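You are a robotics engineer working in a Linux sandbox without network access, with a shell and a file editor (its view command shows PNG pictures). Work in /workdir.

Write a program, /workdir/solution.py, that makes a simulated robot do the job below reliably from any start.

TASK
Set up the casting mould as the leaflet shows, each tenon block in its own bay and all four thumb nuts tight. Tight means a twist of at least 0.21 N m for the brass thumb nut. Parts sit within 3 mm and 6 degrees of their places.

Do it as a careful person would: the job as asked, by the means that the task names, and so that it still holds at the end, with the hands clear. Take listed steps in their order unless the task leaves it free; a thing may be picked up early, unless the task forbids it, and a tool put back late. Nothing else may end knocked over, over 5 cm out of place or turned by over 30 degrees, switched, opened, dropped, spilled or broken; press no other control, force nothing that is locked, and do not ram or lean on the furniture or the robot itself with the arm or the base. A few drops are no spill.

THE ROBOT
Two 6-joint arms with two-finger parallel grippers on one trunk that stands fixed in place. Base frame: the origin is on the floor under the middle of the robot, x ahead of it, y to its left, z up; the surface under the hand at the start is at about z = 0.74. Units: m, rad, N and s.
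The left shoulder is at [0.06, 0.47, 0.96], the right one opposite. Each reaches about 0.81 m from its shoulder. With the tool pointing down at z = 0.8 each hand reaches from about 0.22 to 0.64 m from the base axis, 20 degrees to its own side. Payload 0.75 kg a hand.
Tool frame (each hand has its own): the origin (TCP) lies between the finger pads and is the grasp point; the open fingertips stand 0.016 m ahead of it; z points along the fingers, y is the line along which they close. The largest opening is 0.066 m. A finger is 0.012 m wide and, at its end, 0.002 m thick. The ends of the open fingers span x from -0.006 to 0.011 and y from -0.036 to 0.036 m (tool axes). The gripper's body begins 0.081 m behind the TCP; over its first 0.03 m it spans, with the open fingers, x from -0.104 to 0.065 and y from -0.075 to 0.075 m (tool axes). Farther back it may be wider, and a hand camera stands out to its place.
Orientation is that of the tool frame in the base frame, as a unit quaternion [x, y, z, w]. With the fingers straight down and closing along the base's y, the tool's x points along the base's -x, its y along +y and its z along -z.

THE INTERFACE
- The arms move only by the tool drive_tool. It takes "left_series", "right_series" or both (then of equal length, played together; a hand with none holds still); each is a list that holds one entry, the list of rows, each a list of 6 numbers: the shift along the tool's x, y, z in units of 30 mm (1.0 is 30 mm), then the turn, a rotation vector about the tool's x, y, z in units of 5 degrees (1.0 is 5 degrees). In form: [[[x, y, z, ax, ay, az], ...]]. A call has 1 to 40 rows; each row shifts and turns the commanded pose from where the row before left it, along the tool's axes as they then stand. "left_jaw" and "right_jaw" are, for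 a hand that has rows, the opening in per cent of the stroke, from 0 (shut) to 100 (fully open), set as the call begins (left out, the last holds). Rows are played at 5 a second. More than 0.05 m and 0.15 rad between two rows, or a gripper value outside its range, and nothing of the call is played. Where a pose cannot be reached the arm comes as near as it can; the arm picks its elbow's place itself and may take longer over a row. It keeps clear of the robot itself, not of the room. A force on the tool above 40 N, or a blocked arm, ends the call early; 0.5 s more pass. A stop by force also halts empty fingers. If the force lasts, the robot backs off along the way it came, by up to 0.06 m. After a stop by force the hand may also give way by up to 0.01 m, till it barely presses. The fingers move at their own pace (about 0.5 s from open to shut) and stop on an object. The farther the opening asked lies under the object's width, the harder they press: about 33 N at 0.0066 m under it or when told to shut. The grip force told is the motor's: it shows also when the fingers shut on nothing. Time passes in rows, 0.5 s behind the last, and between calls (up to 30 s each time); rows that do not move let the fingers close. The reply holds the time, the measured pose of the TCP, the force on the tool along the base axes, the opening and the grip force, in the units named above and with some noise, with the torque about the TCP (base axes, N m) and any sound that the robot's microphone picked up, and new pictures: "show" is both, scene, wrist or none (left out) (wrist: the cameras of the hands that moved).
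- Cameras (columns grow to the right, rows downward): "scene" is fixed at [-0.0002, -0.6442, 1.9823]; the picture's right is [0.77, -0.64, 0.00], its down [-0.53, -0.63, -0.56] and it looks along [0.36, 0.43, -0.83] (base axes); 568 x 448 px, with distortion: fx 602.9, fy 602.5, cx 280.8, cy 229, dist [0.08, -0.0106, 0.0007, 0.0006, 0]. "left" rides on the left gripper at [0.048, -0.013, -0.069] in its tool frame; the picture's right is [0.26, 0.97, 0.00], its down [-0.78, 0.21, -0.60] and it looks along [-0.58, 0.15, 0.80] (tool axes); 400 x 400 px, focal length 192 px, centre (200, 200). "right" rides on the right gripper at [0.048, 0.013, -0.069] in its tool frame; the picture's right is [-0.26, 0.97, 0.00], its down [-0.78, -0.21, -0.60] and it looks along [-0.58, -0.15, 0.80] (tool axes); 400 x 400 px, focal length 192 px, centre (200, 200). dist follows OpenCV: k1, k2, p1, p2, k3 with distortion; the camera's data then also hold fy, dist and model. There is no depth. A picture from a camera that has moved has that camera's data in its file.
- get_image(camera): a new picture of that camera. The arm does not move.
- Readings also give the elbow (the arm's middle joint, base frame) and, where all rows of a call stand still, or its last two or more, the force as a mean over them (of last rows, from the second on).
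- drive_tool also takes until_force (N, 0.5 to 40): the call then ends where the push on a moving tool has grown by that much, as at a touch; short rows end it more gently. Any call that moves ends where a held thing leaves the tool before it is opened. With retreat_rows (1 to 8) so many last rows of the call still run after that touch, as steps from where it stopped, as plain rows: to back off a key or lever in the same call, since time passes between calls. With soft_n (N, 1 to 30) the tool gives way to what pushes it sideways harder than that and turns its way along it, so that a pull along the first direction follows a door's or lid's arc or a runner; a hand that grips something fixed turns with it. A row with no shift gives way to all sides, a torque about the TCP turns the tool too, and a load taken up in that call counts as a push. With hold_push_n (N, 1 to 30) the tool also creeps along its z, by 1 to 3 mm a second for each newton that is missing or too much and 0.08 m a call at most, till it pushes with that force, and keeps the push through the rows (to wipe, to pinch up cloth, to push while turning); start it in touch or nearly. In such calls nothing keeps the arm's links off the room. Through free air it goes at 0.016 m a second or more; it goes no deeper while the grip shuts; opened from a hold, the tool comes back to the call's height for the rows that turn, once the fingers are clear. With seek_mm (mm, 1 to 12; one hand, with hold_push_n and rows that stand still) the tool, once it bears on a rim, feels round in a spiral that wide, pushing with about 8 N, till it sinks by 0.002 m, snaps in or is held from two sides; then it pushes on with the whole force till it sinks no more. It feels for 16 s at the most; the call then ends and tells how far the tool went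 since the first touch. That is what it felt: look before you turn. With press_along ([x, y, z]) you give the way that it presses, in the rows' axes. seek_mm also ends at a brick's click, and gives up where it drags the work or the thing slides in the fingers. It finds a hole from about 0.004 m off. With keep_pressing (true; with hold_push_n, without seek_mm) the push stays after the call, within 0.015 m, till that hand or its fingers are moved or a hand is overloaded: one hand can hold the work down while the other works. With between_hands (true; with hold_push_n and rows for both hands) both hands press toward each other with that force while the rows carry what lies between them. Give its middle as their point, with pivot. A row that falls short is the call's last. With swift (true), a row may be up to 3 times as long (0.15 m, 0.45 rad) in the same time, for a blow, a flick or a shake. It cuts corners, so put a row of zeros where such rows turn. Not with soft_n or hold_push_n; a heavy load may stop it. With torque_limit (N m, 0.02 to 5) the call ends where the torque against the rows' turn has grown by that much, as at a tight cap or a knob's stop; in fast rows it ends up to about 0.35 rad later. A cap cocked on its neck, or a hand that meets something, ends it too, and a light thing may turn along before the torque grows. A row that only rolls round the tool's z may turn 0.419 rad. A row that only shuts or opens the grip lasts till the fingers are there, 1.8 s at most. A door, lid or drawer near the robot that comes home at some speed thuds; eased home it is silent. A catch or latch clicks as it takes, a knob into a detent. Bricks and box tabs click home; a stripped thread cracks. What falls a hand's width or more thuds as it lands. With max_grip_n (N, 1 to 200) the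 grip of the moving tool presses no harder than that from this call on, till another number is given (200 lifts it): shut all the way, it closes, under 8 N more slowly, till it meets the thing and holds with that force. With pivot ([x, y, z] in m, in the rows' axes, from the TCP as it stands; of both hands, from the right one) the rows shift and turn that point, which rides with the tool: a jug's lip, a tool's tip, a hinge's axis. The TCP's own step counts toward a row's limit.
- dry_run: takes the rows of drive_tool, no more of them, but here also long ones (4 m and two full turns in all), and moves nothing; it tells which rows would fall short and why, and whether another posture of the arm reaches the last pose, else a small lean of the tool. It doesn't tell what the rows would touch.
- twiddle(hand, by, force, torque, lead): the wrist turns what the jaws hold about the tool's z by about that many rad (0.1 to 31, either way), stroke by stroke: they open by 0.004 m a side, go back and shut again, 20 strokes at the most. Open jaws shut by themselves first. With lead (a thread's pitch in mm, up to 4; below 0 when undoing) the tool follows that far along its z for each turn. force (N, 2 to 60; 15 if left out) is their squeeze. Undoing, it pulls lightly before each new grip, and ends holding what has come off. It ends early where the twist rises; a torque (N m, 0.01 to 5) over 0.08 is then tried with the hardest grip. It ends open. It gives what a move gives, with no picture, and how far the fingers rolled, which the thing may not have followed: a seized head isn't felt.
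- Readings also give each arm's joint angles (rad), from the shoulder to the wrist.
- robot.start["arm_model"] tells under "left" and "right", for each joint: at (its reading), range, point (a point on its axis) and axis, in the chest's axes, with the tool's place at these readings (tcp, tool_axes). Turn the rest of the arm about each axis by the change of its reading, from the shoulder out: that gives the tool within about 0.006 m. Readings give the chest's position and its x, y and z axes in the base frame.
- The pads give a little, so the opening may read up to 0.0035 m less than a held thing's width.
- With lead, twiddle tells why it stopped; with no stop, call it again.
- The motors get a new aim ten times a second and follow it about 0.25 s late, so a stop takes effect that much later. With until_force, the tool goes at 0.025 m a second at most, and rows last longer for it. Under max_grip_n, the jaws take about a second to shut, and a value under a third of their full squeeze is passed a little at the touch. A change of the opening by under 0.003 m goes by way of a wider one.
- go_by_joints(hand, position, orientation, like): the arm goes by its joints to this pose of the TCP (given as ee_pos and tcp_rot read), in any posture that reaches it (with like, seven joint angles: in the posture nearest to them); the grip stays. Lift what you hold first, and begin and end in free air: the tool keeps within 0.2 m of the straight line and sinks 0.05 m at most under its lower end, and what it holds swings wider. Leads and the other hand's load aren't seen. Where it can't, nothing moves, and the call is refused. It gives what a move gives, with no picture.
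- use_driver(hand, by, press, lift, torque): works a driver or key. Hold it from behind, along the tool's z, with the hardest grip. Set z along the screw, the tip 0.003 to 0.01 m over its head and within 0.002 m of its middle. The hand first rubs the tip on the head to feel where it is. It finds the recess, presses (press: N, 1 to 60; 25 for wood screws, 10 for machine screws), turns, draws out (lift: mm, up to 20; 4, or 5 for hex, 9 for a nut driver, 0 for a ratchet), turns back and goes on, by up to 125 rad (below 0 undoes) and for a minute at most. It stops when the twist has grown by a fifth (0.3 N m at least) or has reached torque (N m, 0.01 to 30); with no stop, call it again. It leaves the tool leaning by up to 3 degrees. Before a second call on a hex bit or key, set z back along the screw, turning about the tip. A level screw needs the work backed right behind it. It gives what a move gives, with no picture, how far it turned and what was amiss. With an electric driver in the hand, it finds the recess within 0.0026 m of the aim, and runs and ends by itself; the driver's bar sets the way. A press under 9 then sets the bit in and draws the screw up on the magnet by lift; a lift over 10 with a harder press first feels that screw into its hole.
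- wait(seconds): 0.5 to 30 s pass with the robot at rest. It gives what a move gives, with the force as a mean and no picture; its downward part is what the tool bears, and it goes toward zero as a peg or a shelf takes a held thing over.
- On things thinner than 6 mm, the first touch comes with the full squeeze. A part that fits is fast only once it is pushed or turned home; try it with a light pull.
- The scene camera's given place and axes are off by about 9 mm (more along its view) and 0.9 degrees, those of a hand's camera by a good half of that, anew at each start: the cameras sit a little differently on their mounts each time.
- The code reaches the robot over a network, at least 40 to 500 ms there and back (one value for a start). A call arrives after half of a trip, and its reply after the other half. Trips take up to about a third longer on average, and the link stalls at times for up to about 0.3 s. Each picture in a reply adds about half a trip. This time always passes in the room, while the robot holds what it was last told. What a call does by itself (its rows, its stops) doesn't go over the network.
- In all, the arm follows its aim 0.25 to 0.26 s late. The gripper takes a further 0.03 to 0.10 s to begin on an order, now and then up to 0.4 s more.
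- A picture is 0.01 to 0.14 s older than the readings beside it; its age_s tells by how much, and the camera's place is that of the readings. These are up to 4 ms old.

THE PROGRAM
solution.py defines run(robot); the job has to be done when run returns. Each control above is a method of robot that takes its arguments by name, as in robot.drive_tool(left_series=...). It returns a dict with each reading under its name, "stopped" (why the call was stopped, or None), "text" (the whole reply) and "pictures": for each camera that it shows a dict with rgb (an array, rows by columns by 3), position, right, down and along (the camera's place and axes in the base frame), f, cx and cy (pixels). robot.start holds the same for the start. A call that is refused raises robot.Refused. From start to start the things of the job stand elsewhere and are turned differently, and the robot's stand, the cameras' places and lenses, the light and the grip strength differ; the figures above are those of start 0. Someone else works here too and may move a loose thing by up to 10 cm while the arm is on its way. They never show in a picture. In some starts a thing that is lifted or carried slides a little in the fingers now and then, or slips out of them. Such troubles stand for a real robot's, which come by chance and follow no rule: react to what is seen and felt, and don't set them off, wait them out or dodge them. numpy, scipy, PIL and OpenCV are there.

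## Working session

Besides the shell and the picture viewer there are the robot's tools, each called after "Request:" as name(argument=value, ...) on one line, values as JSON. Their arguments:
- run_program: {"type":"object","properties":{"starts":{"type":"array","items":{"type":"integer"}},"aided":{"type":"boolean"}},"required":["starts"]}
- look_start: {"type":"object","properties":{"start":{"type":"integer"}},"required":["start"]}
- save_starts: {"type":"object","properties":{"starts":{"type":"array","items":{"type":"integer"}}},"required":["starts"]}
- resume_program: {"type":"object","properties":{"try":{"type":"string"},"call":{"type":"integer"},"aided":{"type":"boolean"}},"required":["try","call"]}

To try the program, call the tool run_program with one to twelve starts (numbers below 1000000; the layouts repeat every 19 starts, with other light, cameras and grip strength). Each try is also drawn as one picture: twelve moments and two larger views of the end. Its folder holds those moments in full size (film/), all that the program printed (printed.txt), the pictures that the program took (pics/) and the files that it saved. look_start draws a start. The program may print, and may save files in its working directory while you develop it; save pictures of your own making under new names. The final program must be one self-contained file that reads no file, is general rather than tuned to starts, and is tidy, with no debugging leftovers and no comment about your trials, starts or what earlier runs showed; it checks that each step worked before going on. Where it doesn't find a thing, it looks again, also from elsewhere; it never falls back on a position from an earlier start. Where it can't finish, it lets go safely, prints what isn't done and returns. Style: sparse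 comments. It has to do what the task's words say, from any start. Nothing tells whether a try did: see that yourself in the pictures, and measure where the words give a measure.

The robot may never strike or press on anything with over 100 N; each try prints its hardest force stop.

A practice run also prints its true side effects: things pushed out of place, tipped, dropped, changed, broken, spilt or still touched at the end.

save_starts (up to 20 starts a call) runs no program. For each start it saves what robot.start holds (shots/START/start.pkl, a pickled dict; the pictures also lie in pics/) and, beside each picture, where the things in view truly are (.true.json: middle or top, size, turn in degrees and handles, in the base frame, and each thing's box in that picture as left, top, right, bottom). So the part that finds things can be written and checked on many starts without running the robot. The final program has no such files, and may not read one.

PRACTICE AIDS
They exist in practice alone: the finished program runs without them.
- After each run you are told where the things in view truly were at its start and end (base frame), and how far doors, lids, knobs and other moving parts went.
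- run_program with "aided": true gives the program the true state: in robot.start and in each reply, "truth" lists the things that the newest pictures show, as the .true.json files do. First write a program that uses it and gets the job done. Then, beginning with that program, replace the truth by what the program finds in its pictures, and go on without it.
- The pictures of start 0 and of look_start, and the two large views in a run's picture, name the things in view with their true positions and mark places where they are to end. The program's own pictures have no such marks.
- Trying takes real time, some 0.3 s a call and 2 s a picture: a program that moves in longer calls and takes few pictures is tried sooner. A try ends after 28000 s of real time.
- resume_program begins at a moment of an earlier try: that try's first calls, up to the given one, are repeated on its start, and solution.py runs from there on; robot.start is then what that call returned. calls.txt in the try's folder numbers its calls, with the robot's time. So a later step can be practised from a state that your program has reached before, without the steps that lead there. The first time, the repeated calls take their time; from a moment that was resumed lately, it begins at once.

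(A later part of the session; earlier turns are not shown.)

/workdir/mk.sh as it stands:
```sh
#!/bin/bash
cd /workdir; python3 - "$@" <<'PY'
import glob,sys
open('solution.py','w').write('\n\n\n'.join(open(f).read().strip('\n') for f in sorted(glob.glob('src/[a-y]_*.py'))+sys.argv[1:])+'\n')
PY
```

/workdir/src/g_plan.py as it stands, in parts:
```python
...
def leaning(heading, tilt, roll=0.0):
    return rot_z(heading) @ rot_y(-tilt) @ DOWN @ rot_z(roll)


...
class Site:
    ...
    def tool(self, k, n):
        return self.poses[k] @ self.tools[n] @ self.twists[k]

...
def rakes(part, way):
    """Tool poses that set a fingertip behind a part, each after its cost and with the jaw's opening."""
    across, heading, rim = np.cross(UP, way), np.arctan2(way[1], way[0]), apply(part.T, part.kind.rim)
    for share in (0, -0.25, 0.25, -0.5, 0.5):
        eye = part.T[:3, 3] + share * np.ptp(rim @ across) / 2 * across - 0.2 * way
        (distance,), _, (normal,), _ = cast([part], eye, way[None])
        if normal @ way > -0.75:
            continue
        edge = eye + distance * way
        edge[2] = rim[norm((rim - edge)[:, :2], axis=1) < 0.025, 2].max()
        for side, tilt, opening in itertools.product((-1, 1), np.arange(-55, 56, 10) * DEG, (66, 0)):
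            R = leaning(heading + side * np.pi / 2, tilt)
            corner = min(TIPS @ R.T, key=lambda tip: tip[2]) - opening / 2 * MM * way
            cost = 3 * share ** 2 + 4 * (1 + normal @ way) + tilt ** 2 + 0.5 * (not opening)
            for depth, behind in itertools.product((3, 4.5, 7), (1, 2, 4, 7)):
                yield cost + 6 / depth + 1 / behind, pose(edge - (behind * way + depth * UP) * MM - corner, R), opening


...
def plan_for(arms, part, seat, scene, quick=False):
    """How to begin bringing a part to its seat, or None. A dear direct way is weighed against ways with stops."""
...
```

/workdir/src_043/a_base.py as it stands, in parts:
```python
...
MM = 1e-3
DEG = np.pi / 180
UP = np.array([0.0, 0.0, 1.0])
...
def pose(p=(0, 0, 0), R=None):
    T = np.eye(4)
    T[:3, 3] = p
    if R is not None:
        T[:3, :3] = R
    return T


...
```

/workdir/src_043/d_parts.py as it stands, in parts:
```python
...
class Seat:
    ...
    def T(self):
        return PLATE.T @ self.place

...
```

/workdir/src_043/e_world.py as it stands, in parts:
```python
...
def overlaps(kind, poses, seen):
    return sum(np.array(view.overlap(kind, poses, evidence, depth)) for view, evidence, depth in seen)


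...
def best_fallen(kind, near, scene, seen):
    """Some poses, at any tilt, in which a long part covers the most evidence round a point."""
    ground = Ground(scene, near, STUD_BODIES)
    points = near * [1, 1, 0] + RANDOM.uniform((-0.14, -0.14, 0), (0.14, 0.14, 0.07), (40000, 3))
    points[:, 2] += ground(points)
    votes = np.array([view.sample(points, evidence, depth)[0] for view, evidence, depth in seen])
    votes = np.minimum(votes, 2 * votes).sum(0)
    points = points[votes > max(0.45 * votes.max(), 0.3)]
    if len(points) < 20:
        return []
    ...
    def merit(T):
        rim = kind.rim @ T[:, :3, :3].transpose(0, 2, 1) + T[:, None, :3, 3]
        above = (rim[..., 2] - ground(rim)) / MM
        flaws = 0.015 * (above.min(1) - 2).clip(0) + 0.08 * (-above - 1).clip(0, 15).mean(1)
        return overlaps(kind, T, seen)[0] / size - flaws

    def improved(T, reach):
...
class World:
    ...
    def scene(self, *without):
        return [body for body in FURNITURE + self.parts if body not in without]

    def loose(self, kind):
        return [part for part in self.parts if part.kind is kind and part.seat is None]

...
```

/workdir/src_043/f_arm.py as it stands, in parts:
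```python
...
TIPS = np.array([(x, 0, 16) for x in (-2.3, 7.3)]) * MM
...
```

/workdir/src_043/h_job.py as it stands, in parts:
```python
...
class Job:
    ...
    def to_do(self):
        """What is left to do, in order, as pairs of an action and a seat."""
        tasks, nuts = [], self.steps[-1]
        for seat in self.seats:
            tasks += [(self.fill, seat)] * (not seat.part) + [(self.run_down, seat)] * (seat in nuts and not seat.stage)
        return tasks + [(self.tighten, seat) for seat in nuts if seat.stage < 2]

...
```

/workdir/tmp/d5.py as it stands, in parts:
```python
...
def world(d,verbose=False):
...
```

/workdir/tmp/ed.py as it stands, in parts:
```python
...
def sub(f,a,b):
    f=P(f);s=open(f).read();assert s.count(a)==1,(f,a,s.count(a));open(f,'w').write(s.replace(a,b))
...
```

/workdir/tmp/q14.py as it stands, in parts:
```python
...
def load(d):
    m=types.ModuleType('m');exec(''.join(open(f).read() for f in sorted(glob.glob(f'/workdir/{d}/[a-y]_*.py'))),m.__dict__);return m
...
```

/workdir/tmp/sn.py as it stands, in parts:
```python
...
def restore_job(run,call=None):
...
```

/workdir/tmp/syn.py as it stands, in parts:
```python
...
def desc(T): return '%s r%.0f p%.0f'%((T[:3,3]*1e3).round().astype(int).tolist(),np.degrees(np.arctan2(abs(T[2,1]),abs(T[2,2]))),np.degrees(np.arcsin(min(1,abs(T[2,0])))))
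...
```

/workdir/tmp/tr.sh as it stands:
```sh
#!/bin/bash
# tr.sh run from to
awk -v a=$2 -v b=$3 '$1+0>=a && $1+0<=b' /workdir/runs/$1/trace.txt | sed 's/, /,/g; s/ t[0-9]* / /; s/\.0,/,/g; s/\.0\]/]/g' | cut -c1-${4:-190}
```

```bash
cd /workdir && cat src/f_arm.py; sed -n 1,130p src/d_parts.py
```

```text
# ---------------------------------------------------------------- the arms

UPPER_ARM, FOREARM, TOOL_LENGTH = np.array([0.06, 0, 0.3]), 0.3, 0.1997
FLANGE = np.array([[0, 0, 1.0], [0, 1, 0], [-1, 0, 0]])
LOWER = np.array([-2.0, -1.6, 0.4, -2.9, 0.22, -2.9])
UPPER = np.array([2.0, 1.21, 2.73, 2.9, 2.1, 2.9])
DOWN = np.diag([-1.0, 1, -1])
PARKED = np.array([0, -0.5, 2.0, 0, 1.55, 0])
PINCH = np.array([2.5, 0, 12]) * MM
TIPS = np.array([(x, 0, 16) for x in (-2.3, 7.3)]) * MM
SOFTNESS = np.array([0, 1.0, 1.1, 0, 6.0, 0])


class Trouble(Exception):
    """A step went wrong in a way that another attempt may put right."""


class Halted(Trouble):
    """The arm stopped on force."""


class Resisted(Trouble):
    """The twist reached the limit that was set."""


def chain(q):
    """Points on the joint axes, the axes and the tool's pose, all in the shoulder's frame."""
    waist = rot_z(q[0])
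    elbow = waist @ rot_y(q[1]) @ UPPER_ARM
    forearm = waist @ rot_y(q[1] + q[2] - np.pi / 2)
    wrist = elbow + FOREARM * forearm[:, 0]
    hand = forearm @ rot_x(q[3]) @ rot_y(q[4])
    R = hand @ rot_x(q[5]) @ FLANGE
    points = np.array([0 * elbow, 0 * elbow, elbow, wrist, wrist, wrist])
    axes = np.array([UP, waist[:, 1], waist[:, 1], forearm[:, 0], hand[:, 1], hand[:, 0]])
    return points, axes, pose(wrist + TOOL_LENGTH * R[:, 2], R)


def forward(q):
    return chain(q)[2]


def joints_for(T):
    """Joint angles for tool poses in the shoulder's frame. Beyond reach the elbow is straight."""
    wrist = T[..., :3, 3] - TOOL_LENGTH * T[..., :3, 2]
    x, y, z = np.moveaxis(wrist, -1, 0)
    a, b, d, bend = norm(UPPER_ARM), FOREARM, norm(wrist, axis=-1), np.arctan2(UPPER_ARM[0], UPPER_ARM[2])
    waist = np.arctan2(y, x)
    shoulder = np.arctan2(np.hypot(x, y), z) - np.arccos(np.clip((a * a + d * d - b * b) / (2 * a * d), -1, 1)) - bend
    elbow = np.pi - np.arccos(np.clip((a * a + b * b - d * d) / (2 * a * b), -1, 1)) + bend
    c, s, cp, sp = np.cos(waist), np.sin(waist), np.sin(shoulder + elbow), -np.cos(shoulder + elbow)
    forearm = np.stack([np.stack(row, -1) for row in ((c * cp, s * cp, -sp), (-s, c, 0 * c), (c * sp, s * sp, cp))], -2)
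    W = forearm @ T[..., :3, :3] @ FLANGE.T
    return np.stack([waist, shoulder, elbow, np.arctan2(W[..., 1, 0], -W[..., 2, 0]),
                     np.arccos(W[..., 0, 0].clip(-1, 1)), np.arctan2(W[..., 0, 1], W[..., 0, 2])], -1)


def strain(q):
    """A cost that grows as joints near their limits, and is infinite beyond them."""
    room = np.minimum(q - LOWER, UPPER - q)
    cost = ((1 - room / [0.3, 0.12, 0.6, 0.8, 0.5, 0.8]).clip(0) ** 2 * [1, 1, 2.4, 1, 1, 1]).sum(-1)
    return np.where(room.min(-1) > 0, cost + 0.03 * (q[..., 3] ** 2 + q[..., 5] ** 2), np.inf)


def lag(q, way):
    """How far the soft joints come to rest from their aim, given the way each last moved."""
    reach = np.hypot(*chain(q)[0][3, :2])
    sag = np.array([0, 0.036 * reach, 0.009, 0, 0, 0])
    return sag - way * np.array([0.004, 0.027 * reach, 0.008, 0.004, 0.004, 0.004])


def ramp(start, end, step=0.045):
    """Joint angles, row by row, that ease from one posture to another."""
    samples = [forward(start + share * (end - start)) for share in np.linspace(0, 1, 7)]
    steps = np.array([gap(a, b) for a, b in zip(samples, samples[1:])])
    count = 6 * max(norm(steps[:, :3], axis=1).max() / step, norm(steps[:, 3:], axis=1).max() / (3 * step))
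    count = int(np.ceil(count))
    shares = np.cumsum(np.r_[0.5, np.ones(count - 1), 0.5]) / count if count > 1 else [1.0]
    return [start + share * (end - start) for share in shares]


class Arm:
    """One arm. It learns from its camera how far its true pose lies from its readings."""

    PRIOR = np.r_[[1.7 * DEG] * 6, 20 * MM, 20 * MM, 5 * MM, [0.7 * DEG] * 3, [4 * MM] * 3, [0.4 * DEG] * 3]

    def __init__(self, robot, name):
        self.robot, self.name = robot, name
        self.signs = np.array([-1, 1, 1, -1, 1, -1]) if name == 'left' else np.ones(6)
        start = robot.start
        self.shoulder = pose(self.told(start)[:3, 3] - forward(self.angles(start))[:3, 3])
        # The camera's place is told with a small, fixed offset from that of the tool.
        tool, camera = self.told(start), View(start['pictures'][name]).T
        self.mount = pose(np.array([47.8, 12.7 * self.signs[0], -69.3]) * MM, (inv(tool) @ camera)[:3, :3])
        self.offset = gap(camera, tool @ self.mount)[:3]
        self.origin, self.drift = self.shoulder, np.eye(4)
        self.errors, self.cov, self.fixes = np.zeros(18), np.diag(self.PRIOR ** 2), []
        self.held = self.hold = self.grip = self.width = None
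        self.read(start)
        self.lose_aim()

    def lose_aim(self):
        self.aim, self.wanted, self.way, self.unanchored = self.q, self.q, np.zeros(6), np.inf
        self.trim, self.landings = np.zeros(6), 0

    def told(self, reply):
        return pose(reply[f'{self.name}_ee_pos'], Rotation.from_quat(reply[f'{self.name}_tcp_rot']).as_matrix())

    def angles(self, reply):
        return np.array(reply[f'{self.name}_joint angles'])[[0, 1, 3, 4, 5, 6]] * self.signs

    def read(self, reply):
        self.q = self.refined(self.angles(reply), self.told(reply), 8e-4)
        self.opening = reply[f'{self.name}_grip_width'] / MM
        self.reply = reply

    def refined(self, q, told, doubt):
        """Joint angles that agree better with the told pose of the tool, which is read more finely."""
        points, axes, T = chain(q)
        weight = 1 / np.repeat([1e-4, 7e-4], 3)
        J = np.hstack([np.cross(axes, T[:3, 3] - points), axes]).T * weight[:, None]
        return q + np.linalg.solve(J.T @ J + np.eye(6) / doubt ** 2, J.T @ (gap(self.shoulder @ T, told) * weight))

    @property
    def base(self):
        return nudged(self.origin, self.errors[6:12])

    def tool(self, q=None):
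        return self.drift @ self.base @ forward((self.q if q is None else q) + self.errors[:6])

    def solve(self, T):
        return joints_for(inv(self.drift @ self.base) @ T) - self.errors[:6]

    def links(self, q):
        """Poses of the upper arm and the forearm, each with its z along it."""
        points, axes, _ = chain(q + self.errors[:6])
        ways = unit(points[2:4] - points[1:3])
        return [self.base @ pose(start, np.column_stack([np.cross(axes[1], way), axes[1], way]))
                for start, way in zip(points[1:3], ways)]

    def bodies(self, q=None):
        """The arm as it stands in the other arm's way and sight."""
        q = self.q if q is None else q
        return [Body(hand_shape(self.opening), self.tool(q))] + [Body(LINK, T) for T in self.links(q)]

    def camera(self, q):
        """The camera's expected pose and how it depends on the errors."""
        base = self.base
        points, axes, T = chain(q + self.errors[:6])
        tool = base @ T
        camera = tool @ nudged(self.mount, self.errors[12:])
        axes, eye = axes @ base[:3, :3].T, camera[:3, 3]
        J = np.zeros((6, 18))
        J[:, :6] = np.hstack([np.cross(axes, eye - apply(base, points)), axes]).T
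        J[:, 6:12] = np.eye(6)
        J[:3, 9:12] = np.cross(np.eye(3), eye - base[:3, 3]).T
        J[:3, 12:15] = J[3:, 15:] = tool[:3, :3]
        return camera, J

    def learn(self):
        for _ in range(3):
            info, pull = np.diag(self.PRIOR ** -2), -self.errors / self.PRIOR ** 2
            for q, seen, weight in self.fixes:
                camera, J = self.camera(q)
                miss = gap(camera, seen)
                doubt = np.linalg.inv(np.eye(6) + weight @ J @ self.cov @ J.T) @ weight
                weight = weight / (1 + (miss @ doubt @ miss / 25) ** 2)
                info, pull = info + J.T @ weight @ J, pull + J.T @ weight @ miss
            self.errors = self.errors + np.linalg.solve(info, pull)
            self.cov = np.linalg.inv(info)

    def place_view(self, view, scene, play=1e-3, fitted=()):
        """Put a view of this hand where the readings and the landmarks say. Gives information and support."""
        view.T, J = self.camera(view.q)
        tool = self.base @ forward(view.q + self.errors[:6])
        view.hand = [Body(fingers(view.opening), tool)]
        if self.held:
            view.hand.append(Body(self.held.shape, tool @ self.grip))
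        expected, plate = view.T, PLATE.T.copy()
        info, fit = locate_camera(view, scene, 2 * J @ self.cov @ J.T + spread(0.5, 0.1), play, fitted)
        if fit < (0.24 if fitted else 0.3):
            for body in view.hand:
                body.T = expected @ inv(view.T) @ body.T
            view.T, PLATE.T[:], info = expected, plate, 0 * info
        return info, fit

    def add_fix(self, view, info):
        if info.any():
            weight = np.linalg.inv(np.eye(6) + info @ spread(0.3, 0.05)) @ info
            others = [fix for fix in self.fixes[10:] if norm(fix[0] - view.q) > 0.1]
            self.fixes = self.fixes[:10] + others[-40:] + [(view.q, view.T.copy(), weight)]
            self.learn()

    def calibrate(self, views):
        """Find the errors from scratch, beginning with the view that fits best. Gives how many views agree."""
        ranked = sorted(views, key=lambda view: -self.place_view(view, FURNITURE)[1])
        for first in range(3):
            self.errors, self.cov, self.fixes = np.zeros(18), np.diag(self.PRIOR ** 2), []
            for view in ranked[first:] + ranked[:first]:
                self.add_fix(view, self.place_view(view, FURNITURE)[0])
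            if len(self.fixes) > 0.7 * len(views):
                break
        self.fixes = []
        found = [(view, self.place_view(view, FURNITURE)[0]) for view in views]
        self.cov = np.diag(self.PRIOR ** 2)
        for view, info in found:
            self.add_fix(view, info)
        return len(self.fixes)

    def rows(self, path):
        """Rows for drive_tool, each with the posture that it aims at."""
        rows, last = [], self.aim
        for q in path:
            step = gap(forward(last), forward(q))
            parts = int(max(norm(step[:3]) / 0.047, norm(step[3:]) / 0.14)) + 1
            for aim in np.linspace(last, q, parts + 1)[1:]:
                T, last = inv(forward(last)) @ forward(aim), aim
                rows.append((np.r_[T[:3, 3] / 0.03, rotvec(T[:3, :3]) / (5 * DEG)].tolist(), aim))
        return rows

    def drive(self, path, jaw=None, **options):
        """Aim at the postures of a path one after another. `jaw` is the opening in mm."""
        rows = self.rows(path)
        if jaw is not None:
            options[f'{self.name}_jaw'] = float(np.clip(jaw / 0.66, 0, 100))
        for begin in range(0, len(rows), 40):
            series, aims = zip(*rows[begin:begin + 40])
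            self.read(self.robot.drive_tool(**{f'{self.name}_series': [list(series)]}, **options))
            self.aim, self.unanchored = aims[-1], self.unanchored + len(aims)
            if self.reply['stopped']:
                self.lose_aim()
                why = self.reply['stopped']
                trouble = Resisted if 'torque grew' in why else Halted if 'force' in why else Trouble
                raise trouble(f'the {self.name} arm stopped: {why}')

    def follow(self, path, jaw=None, **options):
        """Pass through postures, aiming beyond them by the joints' lag."""
        aims = []
        for q in path:
            self.way, self.wanted = (self.way + (q - self.wanted) / 0.002).clip(-1, 1), q
            aims.append(q - lag(q, self.way) + self.trim)
        self.drive(aims, jaw, **options)

    def glide(self, T, step):
        """Go straight to a pose, in rows of `step` at the most."""
        start = self.tool(self.wanted)
        way = gap(start, T)
        count = int(max(norm(way[:3]), 0.1 * norm(way[3:])) / step) + 1
        self.follow([self.solve(nudged(start, way * (k + 1) / count)) for k in range(count)])

    def rise(self, height, step=7 * MM):
        self.glide(shifted(self.tool(self.wanted), height * UP), step)

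    def set_jaw(self, jaw, rows=2):
        self.drive([self.aim] * rows, jaw)

    def miss(self, T, points):
        """How far points of the tool frame lie from where a pose wants them; height counts for less."""
        return norm((apply(self.tool(), points) - apply(T, points)) * [1, 1, 0.4], axis=1).max()

    def give(self, T, point):
        """The way in which the aim must pass a blocked point for the soft arm to press it straight down."""
        points, axes, _ = chain(self.solve(T))
        levers = np.cross(axes, apply(inv(self.base), point) - points) @ self.base[:3, :3].T
        way = levers.T @ (SOFTNESS * levers[:, 2])
        return -way / way[2]

    def descend(self, T, way=-UP):
        """Come down to a pose from a little above it, every joint always from the same side."""
        target = self.solve(T)
        lead = self.solve(shifted(T, -0.01 * way)) - target
        extra = np.where(np.abs(lead) < 0.007, np.where(lead < -0.002, -0.007, 0.007) - lead, 0)
        path = [target + share * lead + early * extra
                for share, early in ((1, 1), (1, 1), (0.7, 0.3), (0.4, 0), (0.17, 0), (0, 0))]
        self.follow(path)

    def correct(self, T):
        """Trim the aim toward a pose; the landings scatter, so each one counts for less than the last."""
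        self.landings += 1
        self.trim = (self.trim + max(1 / self.landings, 0.35) * (self.solve(T) - self.q)).clip(-0.04, 0.04)

    def land(self, T, points, tolerance, tries=6, way=-UP):
        """Descend to a pose in free air again and again, until it is met."""
        for k in range(tries):
            self.descend(T, way)
            miss = self.miss(T, points)
            if miss < tolerance:
                return
            if miss > max(17 - 5 * k, 7) * MM:
                raise Trouble(f'something is in the way of the {self.name} hand')
            self.correct(T)

    def press(self, depth, step=2.5 * MM):
        """Aim lower by `depth`; where something is in the way, the soft arm bears on it lightly."""
        self.rise(-depth, step)

    def relax(self):
        """Take the aim back to the height that the hand has, so that it stops bearing down."""
        T = self.tool(self.wanted)
        self.wanted = self.solve(shifted(T, max(self.tool()[2, 3] - T[2, 3], 0) * UP))
        self.follow([self.wanted])

    def twist(self):
        """The torque that is read about the vertical through the point between the fingertips."""
        lever = self.told(self.reply)[:3, :3] @ PINCH
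        return self.reply[f'{self.name}_torque'][2] - np.cross(lever, self.reply[f'{self.name}_wrist_force'])[2]

    def anchor(self, q):
        """Go to a posture by an absolute order. After a stop, or many relative rows, the commanded pose is unknown."""
        T, like = self.shoulder @ forward(q), np.insert(q * self.signs, 2, 0)
        self.read(self.robot.go_by_joints(hand=self.name, position=T[:3, 3].tolist(), like=like.tolist(),
                                          orientation=Rotation.from_matrix(T[:3, :3]).as_quat().tolist()))
        self.lose_aim()
        if not self.reply['stopped']:
            self.aim, self.unanchored = q, 0

    def picture(self):
        view = Sight(self.robot.get_image(camera=self.name)['pictures'][self.name])
        view.q = self.q = self.refined(self.q, shifted(view.T, self.offset) @ inv(self.mount), 3e-3)
        view.opening = self.opening
        return view

# ---------------------------------------------------------------- the mould and its parts
# The working frame has its origin on the tray under the middle of the base plate as it first lies, with its axes.

TABLE_Z, TRAY_HEIGHT = -12 * MM, 0.752
PLATE_TOP, RECESS_FLOOR, WALL_TOP, STUD_TOP = 22, 17, 64, 100
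# Heights of a nut's middle where it rests on the start of the thread, and where it bears on its washer.
NUT_START, NUT_DOWN = 100.3, 92.6
STUDS = [(x, y) for x in (96, -96) for y in (42, -42)]
SLOTS = (69, 23, -23, -69)
RACK_Y, BAY_RACK, END_RACK, BAR_RACK = 255, (-98, -53, -8, 37), (86, 133), (-149, -205)
LEAFLET_LEAN = rot_y(30 * DEG)


def furniture():
    plate = Shape().span((-112, 112), (-108, 108), (0, PLATE_TOP), 'plate')
    for y in (-83, 83):
        plate.recess((0, y), PLATE_TOP, (167.2, 17.2))
    for x in (-46, 0, 46):
        plate.recess((x, 47), PLATE_TOP, (34, 47))
    studs = [Shape().cylinder(xy, (PLATE_TOP, PLATE_TOP + 4), 15.5, 'steel', 0.4)
             .cylinder(xy, (PLATE_TOP, 76), 7.4, 'shank', 1, (0, 1))
             .cylinder(xy, (76, STUD_TOP - 0.5), 7.4, 'steel', 1, (0, 1)) for xy in STUDS]
    tray = Shape().span((-125, 165.3), (-380, 380), (-12, 0), 'tray')
    tray.span((156.7, 165.3), (-380, 380), (0, 20.2), 'tray')
    clips, rails = Shape(), Shape()
    for x, thickness in [(x, 10) for x in BAY_RACK] + [(x, 16) for x in END_RACK]:
        for side, along in itertools.product((-1, 1), (-55, 55)):
            clips.box((x + side * (thickness / 2 + 3.5), RACK_Y + along, 5), (5, 16, 10), 'tray', 0)
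    for x in (-45, 75):
        rails.span((x - 6, x + 6), (-222, -132), (0, 10), 'tray', 0)
    leaflet = Shape().box(LEAFLET_LEAN @ [1, 0, 149], (2, 421, 298), 'paper', 1, LEAFLET_LEAN)
    leaflet.box(LEAFLET_LEAN @ [22, 0, 160], (40, 410, 240), 'paper', 0, LEAFLET_LEAN)
    leaflet.span((5, 190), (-210, 210), (-5, -1), 'paper', 0)
    table = Shape().span((-420, 400), (-740, 600), (-60, -12), 'table', 0)
    shared_pose = np.eye(4)
    return ([Body(shape) for shape in (table, tray, leaflet, clips, rails)]
            + [Body(shape, shared_pose) for shape in [plate] + studs])


FURNITURE = furniture()
TABLE, TRAY, LEAFLET, CLIPS, _, PLATE, *STUD_BODIES = FURNITURE
LEAFLET.T = pose((0.2, 0, -7 * MM))
LANDMARKS = [TRAY, PLATE] + STUD_BODIES


class Kind:
    """A sort of part. Its x is the long side and its z points up in the mould; sizes are in mm.

    `turns` leave it looking the same, `rests` are the other ways in which it can lie, and a round part has a
    `profile` of radius and height, from the top down."""

    def __init__(self, name, count, hue, size, shape, turns, rests, profile=None):
        self.name, self.count, self.hue, self.shape, self.is_round = name, count, hue, shape, profile is not None
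        self.half = np.array(size) * MM / 2
        self.quarter = np.sort(self.half)[1:].prod()
        self.turns, self.rests = [pose(R=R) for R in turns], [np.eye(3)] + rests
        if self.is_round:
            profile = np.array(profile) * MM
            self.skin, self.normals, self.areas = self.round_skin(profile)
            self.rim = np.array([(r * np.cos(a), r * np.sin(a), z)
                                 for a in np.arange(0, 360, 15) * DEG for r, z in profile])
        else:
            self.skin, self.normals, self.areas = self.box_skin()
            self.rim = self.half * np.vstack([np.linspace(CORNERS[i], CORNERS[j], 3 + 20 * (i ^ j == 4))
                                              for i, j in BOX_EDGES])

    def box_skin(self):
        counts = np.round(self.half / (3 * MM)).astype(int).clip(3, 14)
        ticks = [(np.arange(n) + 0.5) / n * 2 - 1 for n in counts]
        rows = []
        for axis, side in itertools.product(range(3), (-1, 1)):
            grid = list(itertools.product(*[[side] if k == axis else ticks[k] for k in range(3)]))
            area = 4 * self.half.prod() / self.half[axis] / len(grid)
            rows += [(self.half * g, side * np.eye(3)[axis], area) for g in grid]
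        return [np.array(column) for column in zip(*rows)]

    @staticmethod
    def round_skin(profile):
        line, rows = np.vstack([(0, profile[0, 1]), profile, (0, profile[-1, 1])]), []
        for start, step in zip(line, np.diff(line, axis=0)):
            for share, a in itertools.product((0.3, 0.8) if step[0] > 0 else (0.22, 0.72), np.arange(16) * np.pi / 8):
                (r, z), out, (dr, dz) = start + share * step, np.array([np.cos(a), np.sin(a), 0]), unit(step)
                rows.append((r * out + z * UP, dr * UP - dz * out, np.pi * r * norm(step) / 16))
        return [np.array(column) for column in zip(*rows)]

    def upright(self, T):
        """The equivalent pose whose z points most nearly up."""
        return max((T @ turn for turn in self.turns), key=lambda U: U[2, 2] + 1e-6 * np.trace(U[:3, :3].T @ T[:3, :3]))

    def nearest(self, T, to):
        """The equivalent pose that is turned least from another."""
        axes = slice(2 if self.is_round else 0, 3)
        T = max((T @ turn for turn in self.turns), key=lambda U: (U[:3, axes] * to[:3, axes]).sum())
        if self.is_round:
            between = T[:3, :3].T @ to[:3, :3]
            T = T @ pose(R=rot_z(np.arctan2(between[1, 0] - between[0, 1], between[0, 0] + between[1, 1])))
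        return T

    def depth(self, R):
        """How far the part reaches below its middle."""
        return -(R[..., 2, :] @ self.rim.T).min(-1)


def kinds():
    flips, side = [np.eye(3), rot_x(np.pi), rot_y(np.pi), rot_z(np.pi)], rot_x(np.pi / 2)
    blocks = [Kind(f'{colour} tenon block', 1, colour, (45, 32, 32),
                   Shape(3.4).box((0, 0, 0), (43.8, 30.8, 30.8), colour), flips, [rot_y(np.pi / 2)])
              for colour in ('red', 'green', 'blue')]
    end = Shape().span((-83, 83), (-8, 1.6), (-23, 23), 'yellow')
    cuts = [83] + [x + side * 5.5 for x in SLOTS for side in (1, -1)] + [-83]
    for ends in zip(cuts[::2], cuts[1::2]):
        end.span(ends, (1.6, 8), (-23, 23), 'yellow')
    bar = Shape().box((0, 0, 0), (220, 24, 12), 'alu').hole((96, 0), (-6, 6), 8.8).hole((-96, 0), (-6, 6), 8.8)
    washer = Shape().cylinder((0, 0), (-4.5, 4.5), 22, 'red').hole((0, 0), (-4.5, 4.5), 9)
    nut = Shape().cylinder((0, 0), (-2, 8), 30, 'brass').cylinder((0, 0), (-8, -2), 15, 'brass')
    nut.hole((0, 0), (-8, 8), 8.5)
    return blocks + [
        Kind('end wall', 2, 'gold', (166, 16, 46), end, flips[::2], [side, side.T]),
        Kind('bay wall', 4, 'pale', (161, 10, 42), Shape().box((0, 0, 0), (161, 10, 42), 'white'), flips, [side]),
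        Kind('clamp bar', 2, 'pale', (220, 24, 12), bar, flips, [side]),
        Kind('washer', 4, 'red', (22, 22, 9), washer, flips[:2], [side], [(11, 4.5), (11, -4.5)]),
        Kind('thumb nut', 4, 'gold', (30, 30, 16), nut, flips[:1], [side, flips[1], rot_x(39 * DEG)],
             [(15, 8), (15, -2), (7.5, -8)])]


KINDS = kinds()
*BLOCKS, END_WALL, BAY_WALL, BAR, WASHER, NUT = KINDS
LONG = (END_WALL, BAY_WALL, BAR)
```

```bash
cd /workdir/tmp && export OPENBLAS_NUM_THREADS=1; cat ed.py; cat c1.py | head -12; sed -n '/^def fingers/,/^LINK/p' ../src/d_parts.py; grep -n "HAND_BOXES =" -A4 ../src/d_parts.py; python3 - <<'E'
from ed import *
sub('g_plan','''        for side, tilt, opening in itertools.product((-1, 1), np.arange(-55, 56, 10) * DEG, (66, 0)):
            R = leaning(heading + side * np.pi / 2, tilt)
            corner = min(TIPS @ R.T, key=lambda tip: tip[2]) - opening / 2 * MM * way
            cost = 3 * share ** 2 + 4 * (1 + normal @ way) + tilt ** 2 + 0.5 * (not opening)
            for depth, behind in itertools.product((3, 4.5, 7), (1, 2, 4, 7)):
                yield cost + 6 / depth + 1 / behind, pose(edge - (behind * way + depth * UP) * MM - corner, R), opening
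''','''        for (swing, opening), tilt in itertools.product(stances, np.arange(-55, 56, 10) * DEG):
            R = leaning(heading + swing * DEG, tilt)
            corner = min(TIPS @ R.T, key=lambda tip: tip[2]) - opening / 2 * MM * way
            trailing = max(R[:, 2] @ way / R[2, 2], 0)
            cost = 3 * share ** 2 + 4 * (1 + normal @ way) + tilt ** 2 + 0.5 * (not opening) + (abs(swing) != 90)
            for depth, behind in itertools.product((3, 4.5, 7), (1, 2, 4, 7)):
                tip = edge - ((behind + depth * trailing) * way + depth * UP) * MM
                yield cost + trailing + 6 / depth + 1 / behind, pose(tip - corner, R), opening
''')
sub('g_plan','''    for share in (0, -0.25, 0.25, -0.5, 0.5):
''','''    stances = [(-90, 66), (90, 66)] + [(swing, 0) for swing in range(-135, 181, 45)]
    for share in (0, -0.25, 0.25, -0.5, 0.5):
''')
sub('e_world','''        flaws = 0.015 * (above.min(1) - 2).clip(0) + 0.08 * (-above - 1).clip(0, 15).mean(1)
        return overlaps(kind, T, seen)[0] / size - flaws
''','''        flaws = 0.015 * (above.min(1) - 2).clip(0) + 0.08 * (-above - 1).clip(0, 15).mean(1)
        return overlaps(kind, T, seen)[0] / size - flaws - 5 * (np.abs(T[:, 2, 0]) - 0.6).clip(0)
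''')
sub('e_world','"""Some poses, at any tilt, in which a long part covers the most evidence round a point."""','"""Some poses, lying or leaning, in which a long part covers the most evidence round a point."""')
E
cat > q16.py <<'E'
from syn import *
for a in sys.argv[1:]:
    run,call=a.split(':');S=pickle.load(open(f'/workdir/runs/{run}/snaps.pkl','rb'));call=min(k for k in S if k>=int(call))
    job=restore_job(run,call);seat=job.to_do()[0][1]
    for part in job.world.loose(seat.kind):
        t=time.time();p=plan_for(job.arms,part,seat,job.world.scene(part))
        print(a,part.kind.name,desc(part.T),'NONE' if p is None else 'c%.0f %s %s axis %s open %d'%(p.cost,p.arm.name,None if p.shove is None else (p.shove*1e3).round(),p.tool[:3,2].round(2),p.opening),'%.0fs'%(time.time()-t),flush=True)
E
cd ..; ./mk.sh; cd tmp; (timeout 200 python3 q16.py 043_start2100:447 043_start2090:195 &) ; timeout 200 python3 q16.py 043_start2092:370; sleep 1
```

```text
import os
def P(f): return f if os.path.exists(f) else '/workdir/src/%s.py'%f
def sub(f,a,b):
    f=P(f);s=open(f).read();assert s.count(a)==1,(f,a,s.count(a));open(f,'w').write(s.replace(a,b))
def cut(f,a,z,b):
    f=P(f);s=open(f).read();assert s.count(a)==1,(f,a,s.count(a));i=s.index(a);j=s.index(z,i+1) if z else len(s);open(f,'w').write(s[:i]+b+s[j:])
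import sys;sys.path.insert(0,'/workdir')
from dev import *
CC={k:(.495,.022) for k in(0,1,3,8,16)};CC.update({k:(.495,.122) for k in(2,5,15)});CC.update({k:(.545,.022) for k in(4,7,9,11,14,17,18)});CC.update({k:(.495,.072) for k in(6,10,12,13)})
NAME={'red tenon block':BLOCKS[0],'green tenon block':BLOCKS[1],'blue tenon block':BLOCKS[2],'yellow end wall':END_WALL,'white bay wall':BAY_WALL,'aluminium clamp bar':BAR,'thick red washer':WASHER,'brass thumb nut':NUT}
def truth(k):
    out=[]
    for t in json.load(open(f'shots/{k}/pics/000_scene.true.json'))['things']:
        kind=NAME[t['name']];p=Part(kind,pose(np.array(t['centre'])-[*CC[k],.752],rot_z((t['yaw']+(90 if kind is BAR else 180 if kind is END_WALL else 0))*DEG)));p.tilt=t['tilt'];out.append(p)
    return out
def startviews(ks=range(19)):
    V=[]
    for k,n,T,H,fit in pickle.load(open('tmp/startviews.pkl','rb')):
def fingers(opening):
    """The fingers as they hide things from the hand's camera."""
    shape, sections = Shape(), finger_sections(opening)
    for side, k in itertools.product((-1, 1), range(3)):
        shape.hull([(2.5 + x, side * y, z) for z, half, inner, outer in sections[k:k + 2]
                    for x in (-half, half) for y in (inner - 0.3, outer)], 'black')
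    return shape


def hand_shape(opening):
    """The whole hand, with some room to spare round its bulk."""
    shape = fingers(opening)
    for *spans, _ in HAND_BOXES:
        shape.span(*(np.array(spans) + [-6, 6]), 'black', 0)
    return shape


179:HAND_BOXES = (((-20, 25), (-76, 76), (-111, -81), 11), ((25, 66), (-24, 24), (-91, -69), 7),
180-              ((-106, -20), (-30, 30), (-150, -94), 17), ((-55, 36), (-36, 36), (-240, -111), 24))
181-HAND_BULK = Shape()
182-for *spans, _ in HAND_BOXES:
183-    HAND_BULK.span(*spans, 'black', 0)
043_start2100:447 clamp bar [19, -121, 6] r2 p0 c18 right [-87. -23.   0.] axis [ 0.35  0.61 -0.71] open 0 18s
043_start2092:370 end wall [63, 171, 16] r90 p5 c16 left None axis [ 0.12  0.08 -0.99] open 55 20s
```

```bash
cd /workdir; tmp/tr.sh 043_start2092 367 480 170 | grep -v "look#\|land\|SNAP\|recover\|sunk\|peck" | head -30; cd tmp; export OPENBLAS_NUM_THREADS=1; (timeout 200 python3 q16.py 043_start2090:195 > a.txt &) ; timeout 200 python3 q16.py 043_start2092:470; sleep 1; cat a.txt
```

```text
367  handed False [0.4,-0.5,-7.4] w8.8
367 put down
377 plan end wall [63,171,16] tilt90 left c16.2 lean2 [0,0,0] stop
379  confirm True fit0.23 [69.7,-9.9,57.8][42.5,5,84.9]
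379 plan end wall [133,162,74] tilt77 left c16.2 lean16 [0,-1,-0] stop
382  confirm True fit0.32 [0.2,-45.2,-44.9][135.2,48.3,-57.9]
382 plan end wall [63,171,13] tilt85 left c16.2 lean8 [-1,1,0] stop
384  confirm True fit0.46 [1,-0.2,1.9][1.8,-1,-1]
392  taken [0.6,-0.1,-0.8][0.2,-0.1,-0.2]
392 HAND OVER left
405  handed False [-40.9,-0.5,-7.2] w15.6
405 put down
414 plan end wall [-50,-290,23] tilt0 right c3.4 lean40 [-8,-0,15] direct
416  confirm True fit0.54 [0.1,0.1,0.2][-0,0.1,-0.3]
425  taken [-0.1,0.7,-0.6][-0.1,-0,0]
425 insert end wall at (0,-83) mm on the plate
428  watch 2 [-1,96,202]
436   in [4.5,4.6,4.8,4.9]
441  SEATED end wall at (0,-83) mm on the plate [0.58,0.58][0.66,0.65] 
441 plan end wall [133,116,29] tilt68 left c17.2 lean27 [3,-3,-0] stop
443  confirm True fit0.31 [-0.1,20.9,-9.7][-8.4,12.8,1]
447  reviewed end wall True [132,88,19] tilt55 fit0.53 2
447 TROUBLE no end wall is found within reach
459  reviewed end wall True [132,87,17] tilt57 fit0.45 2
459 TROUBLE no end wall is found within reach
471  reviewed end wall True [132,89,18] tilt57 fit0.48 3
471 TROUBLE no end wall is found within reach
043_start2092:470 end wall [132, 89, 18] r57 p2 NONE 19s
043_start2090:195 end wall [226, 322, -4] r90 p0 NONE 11s
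```

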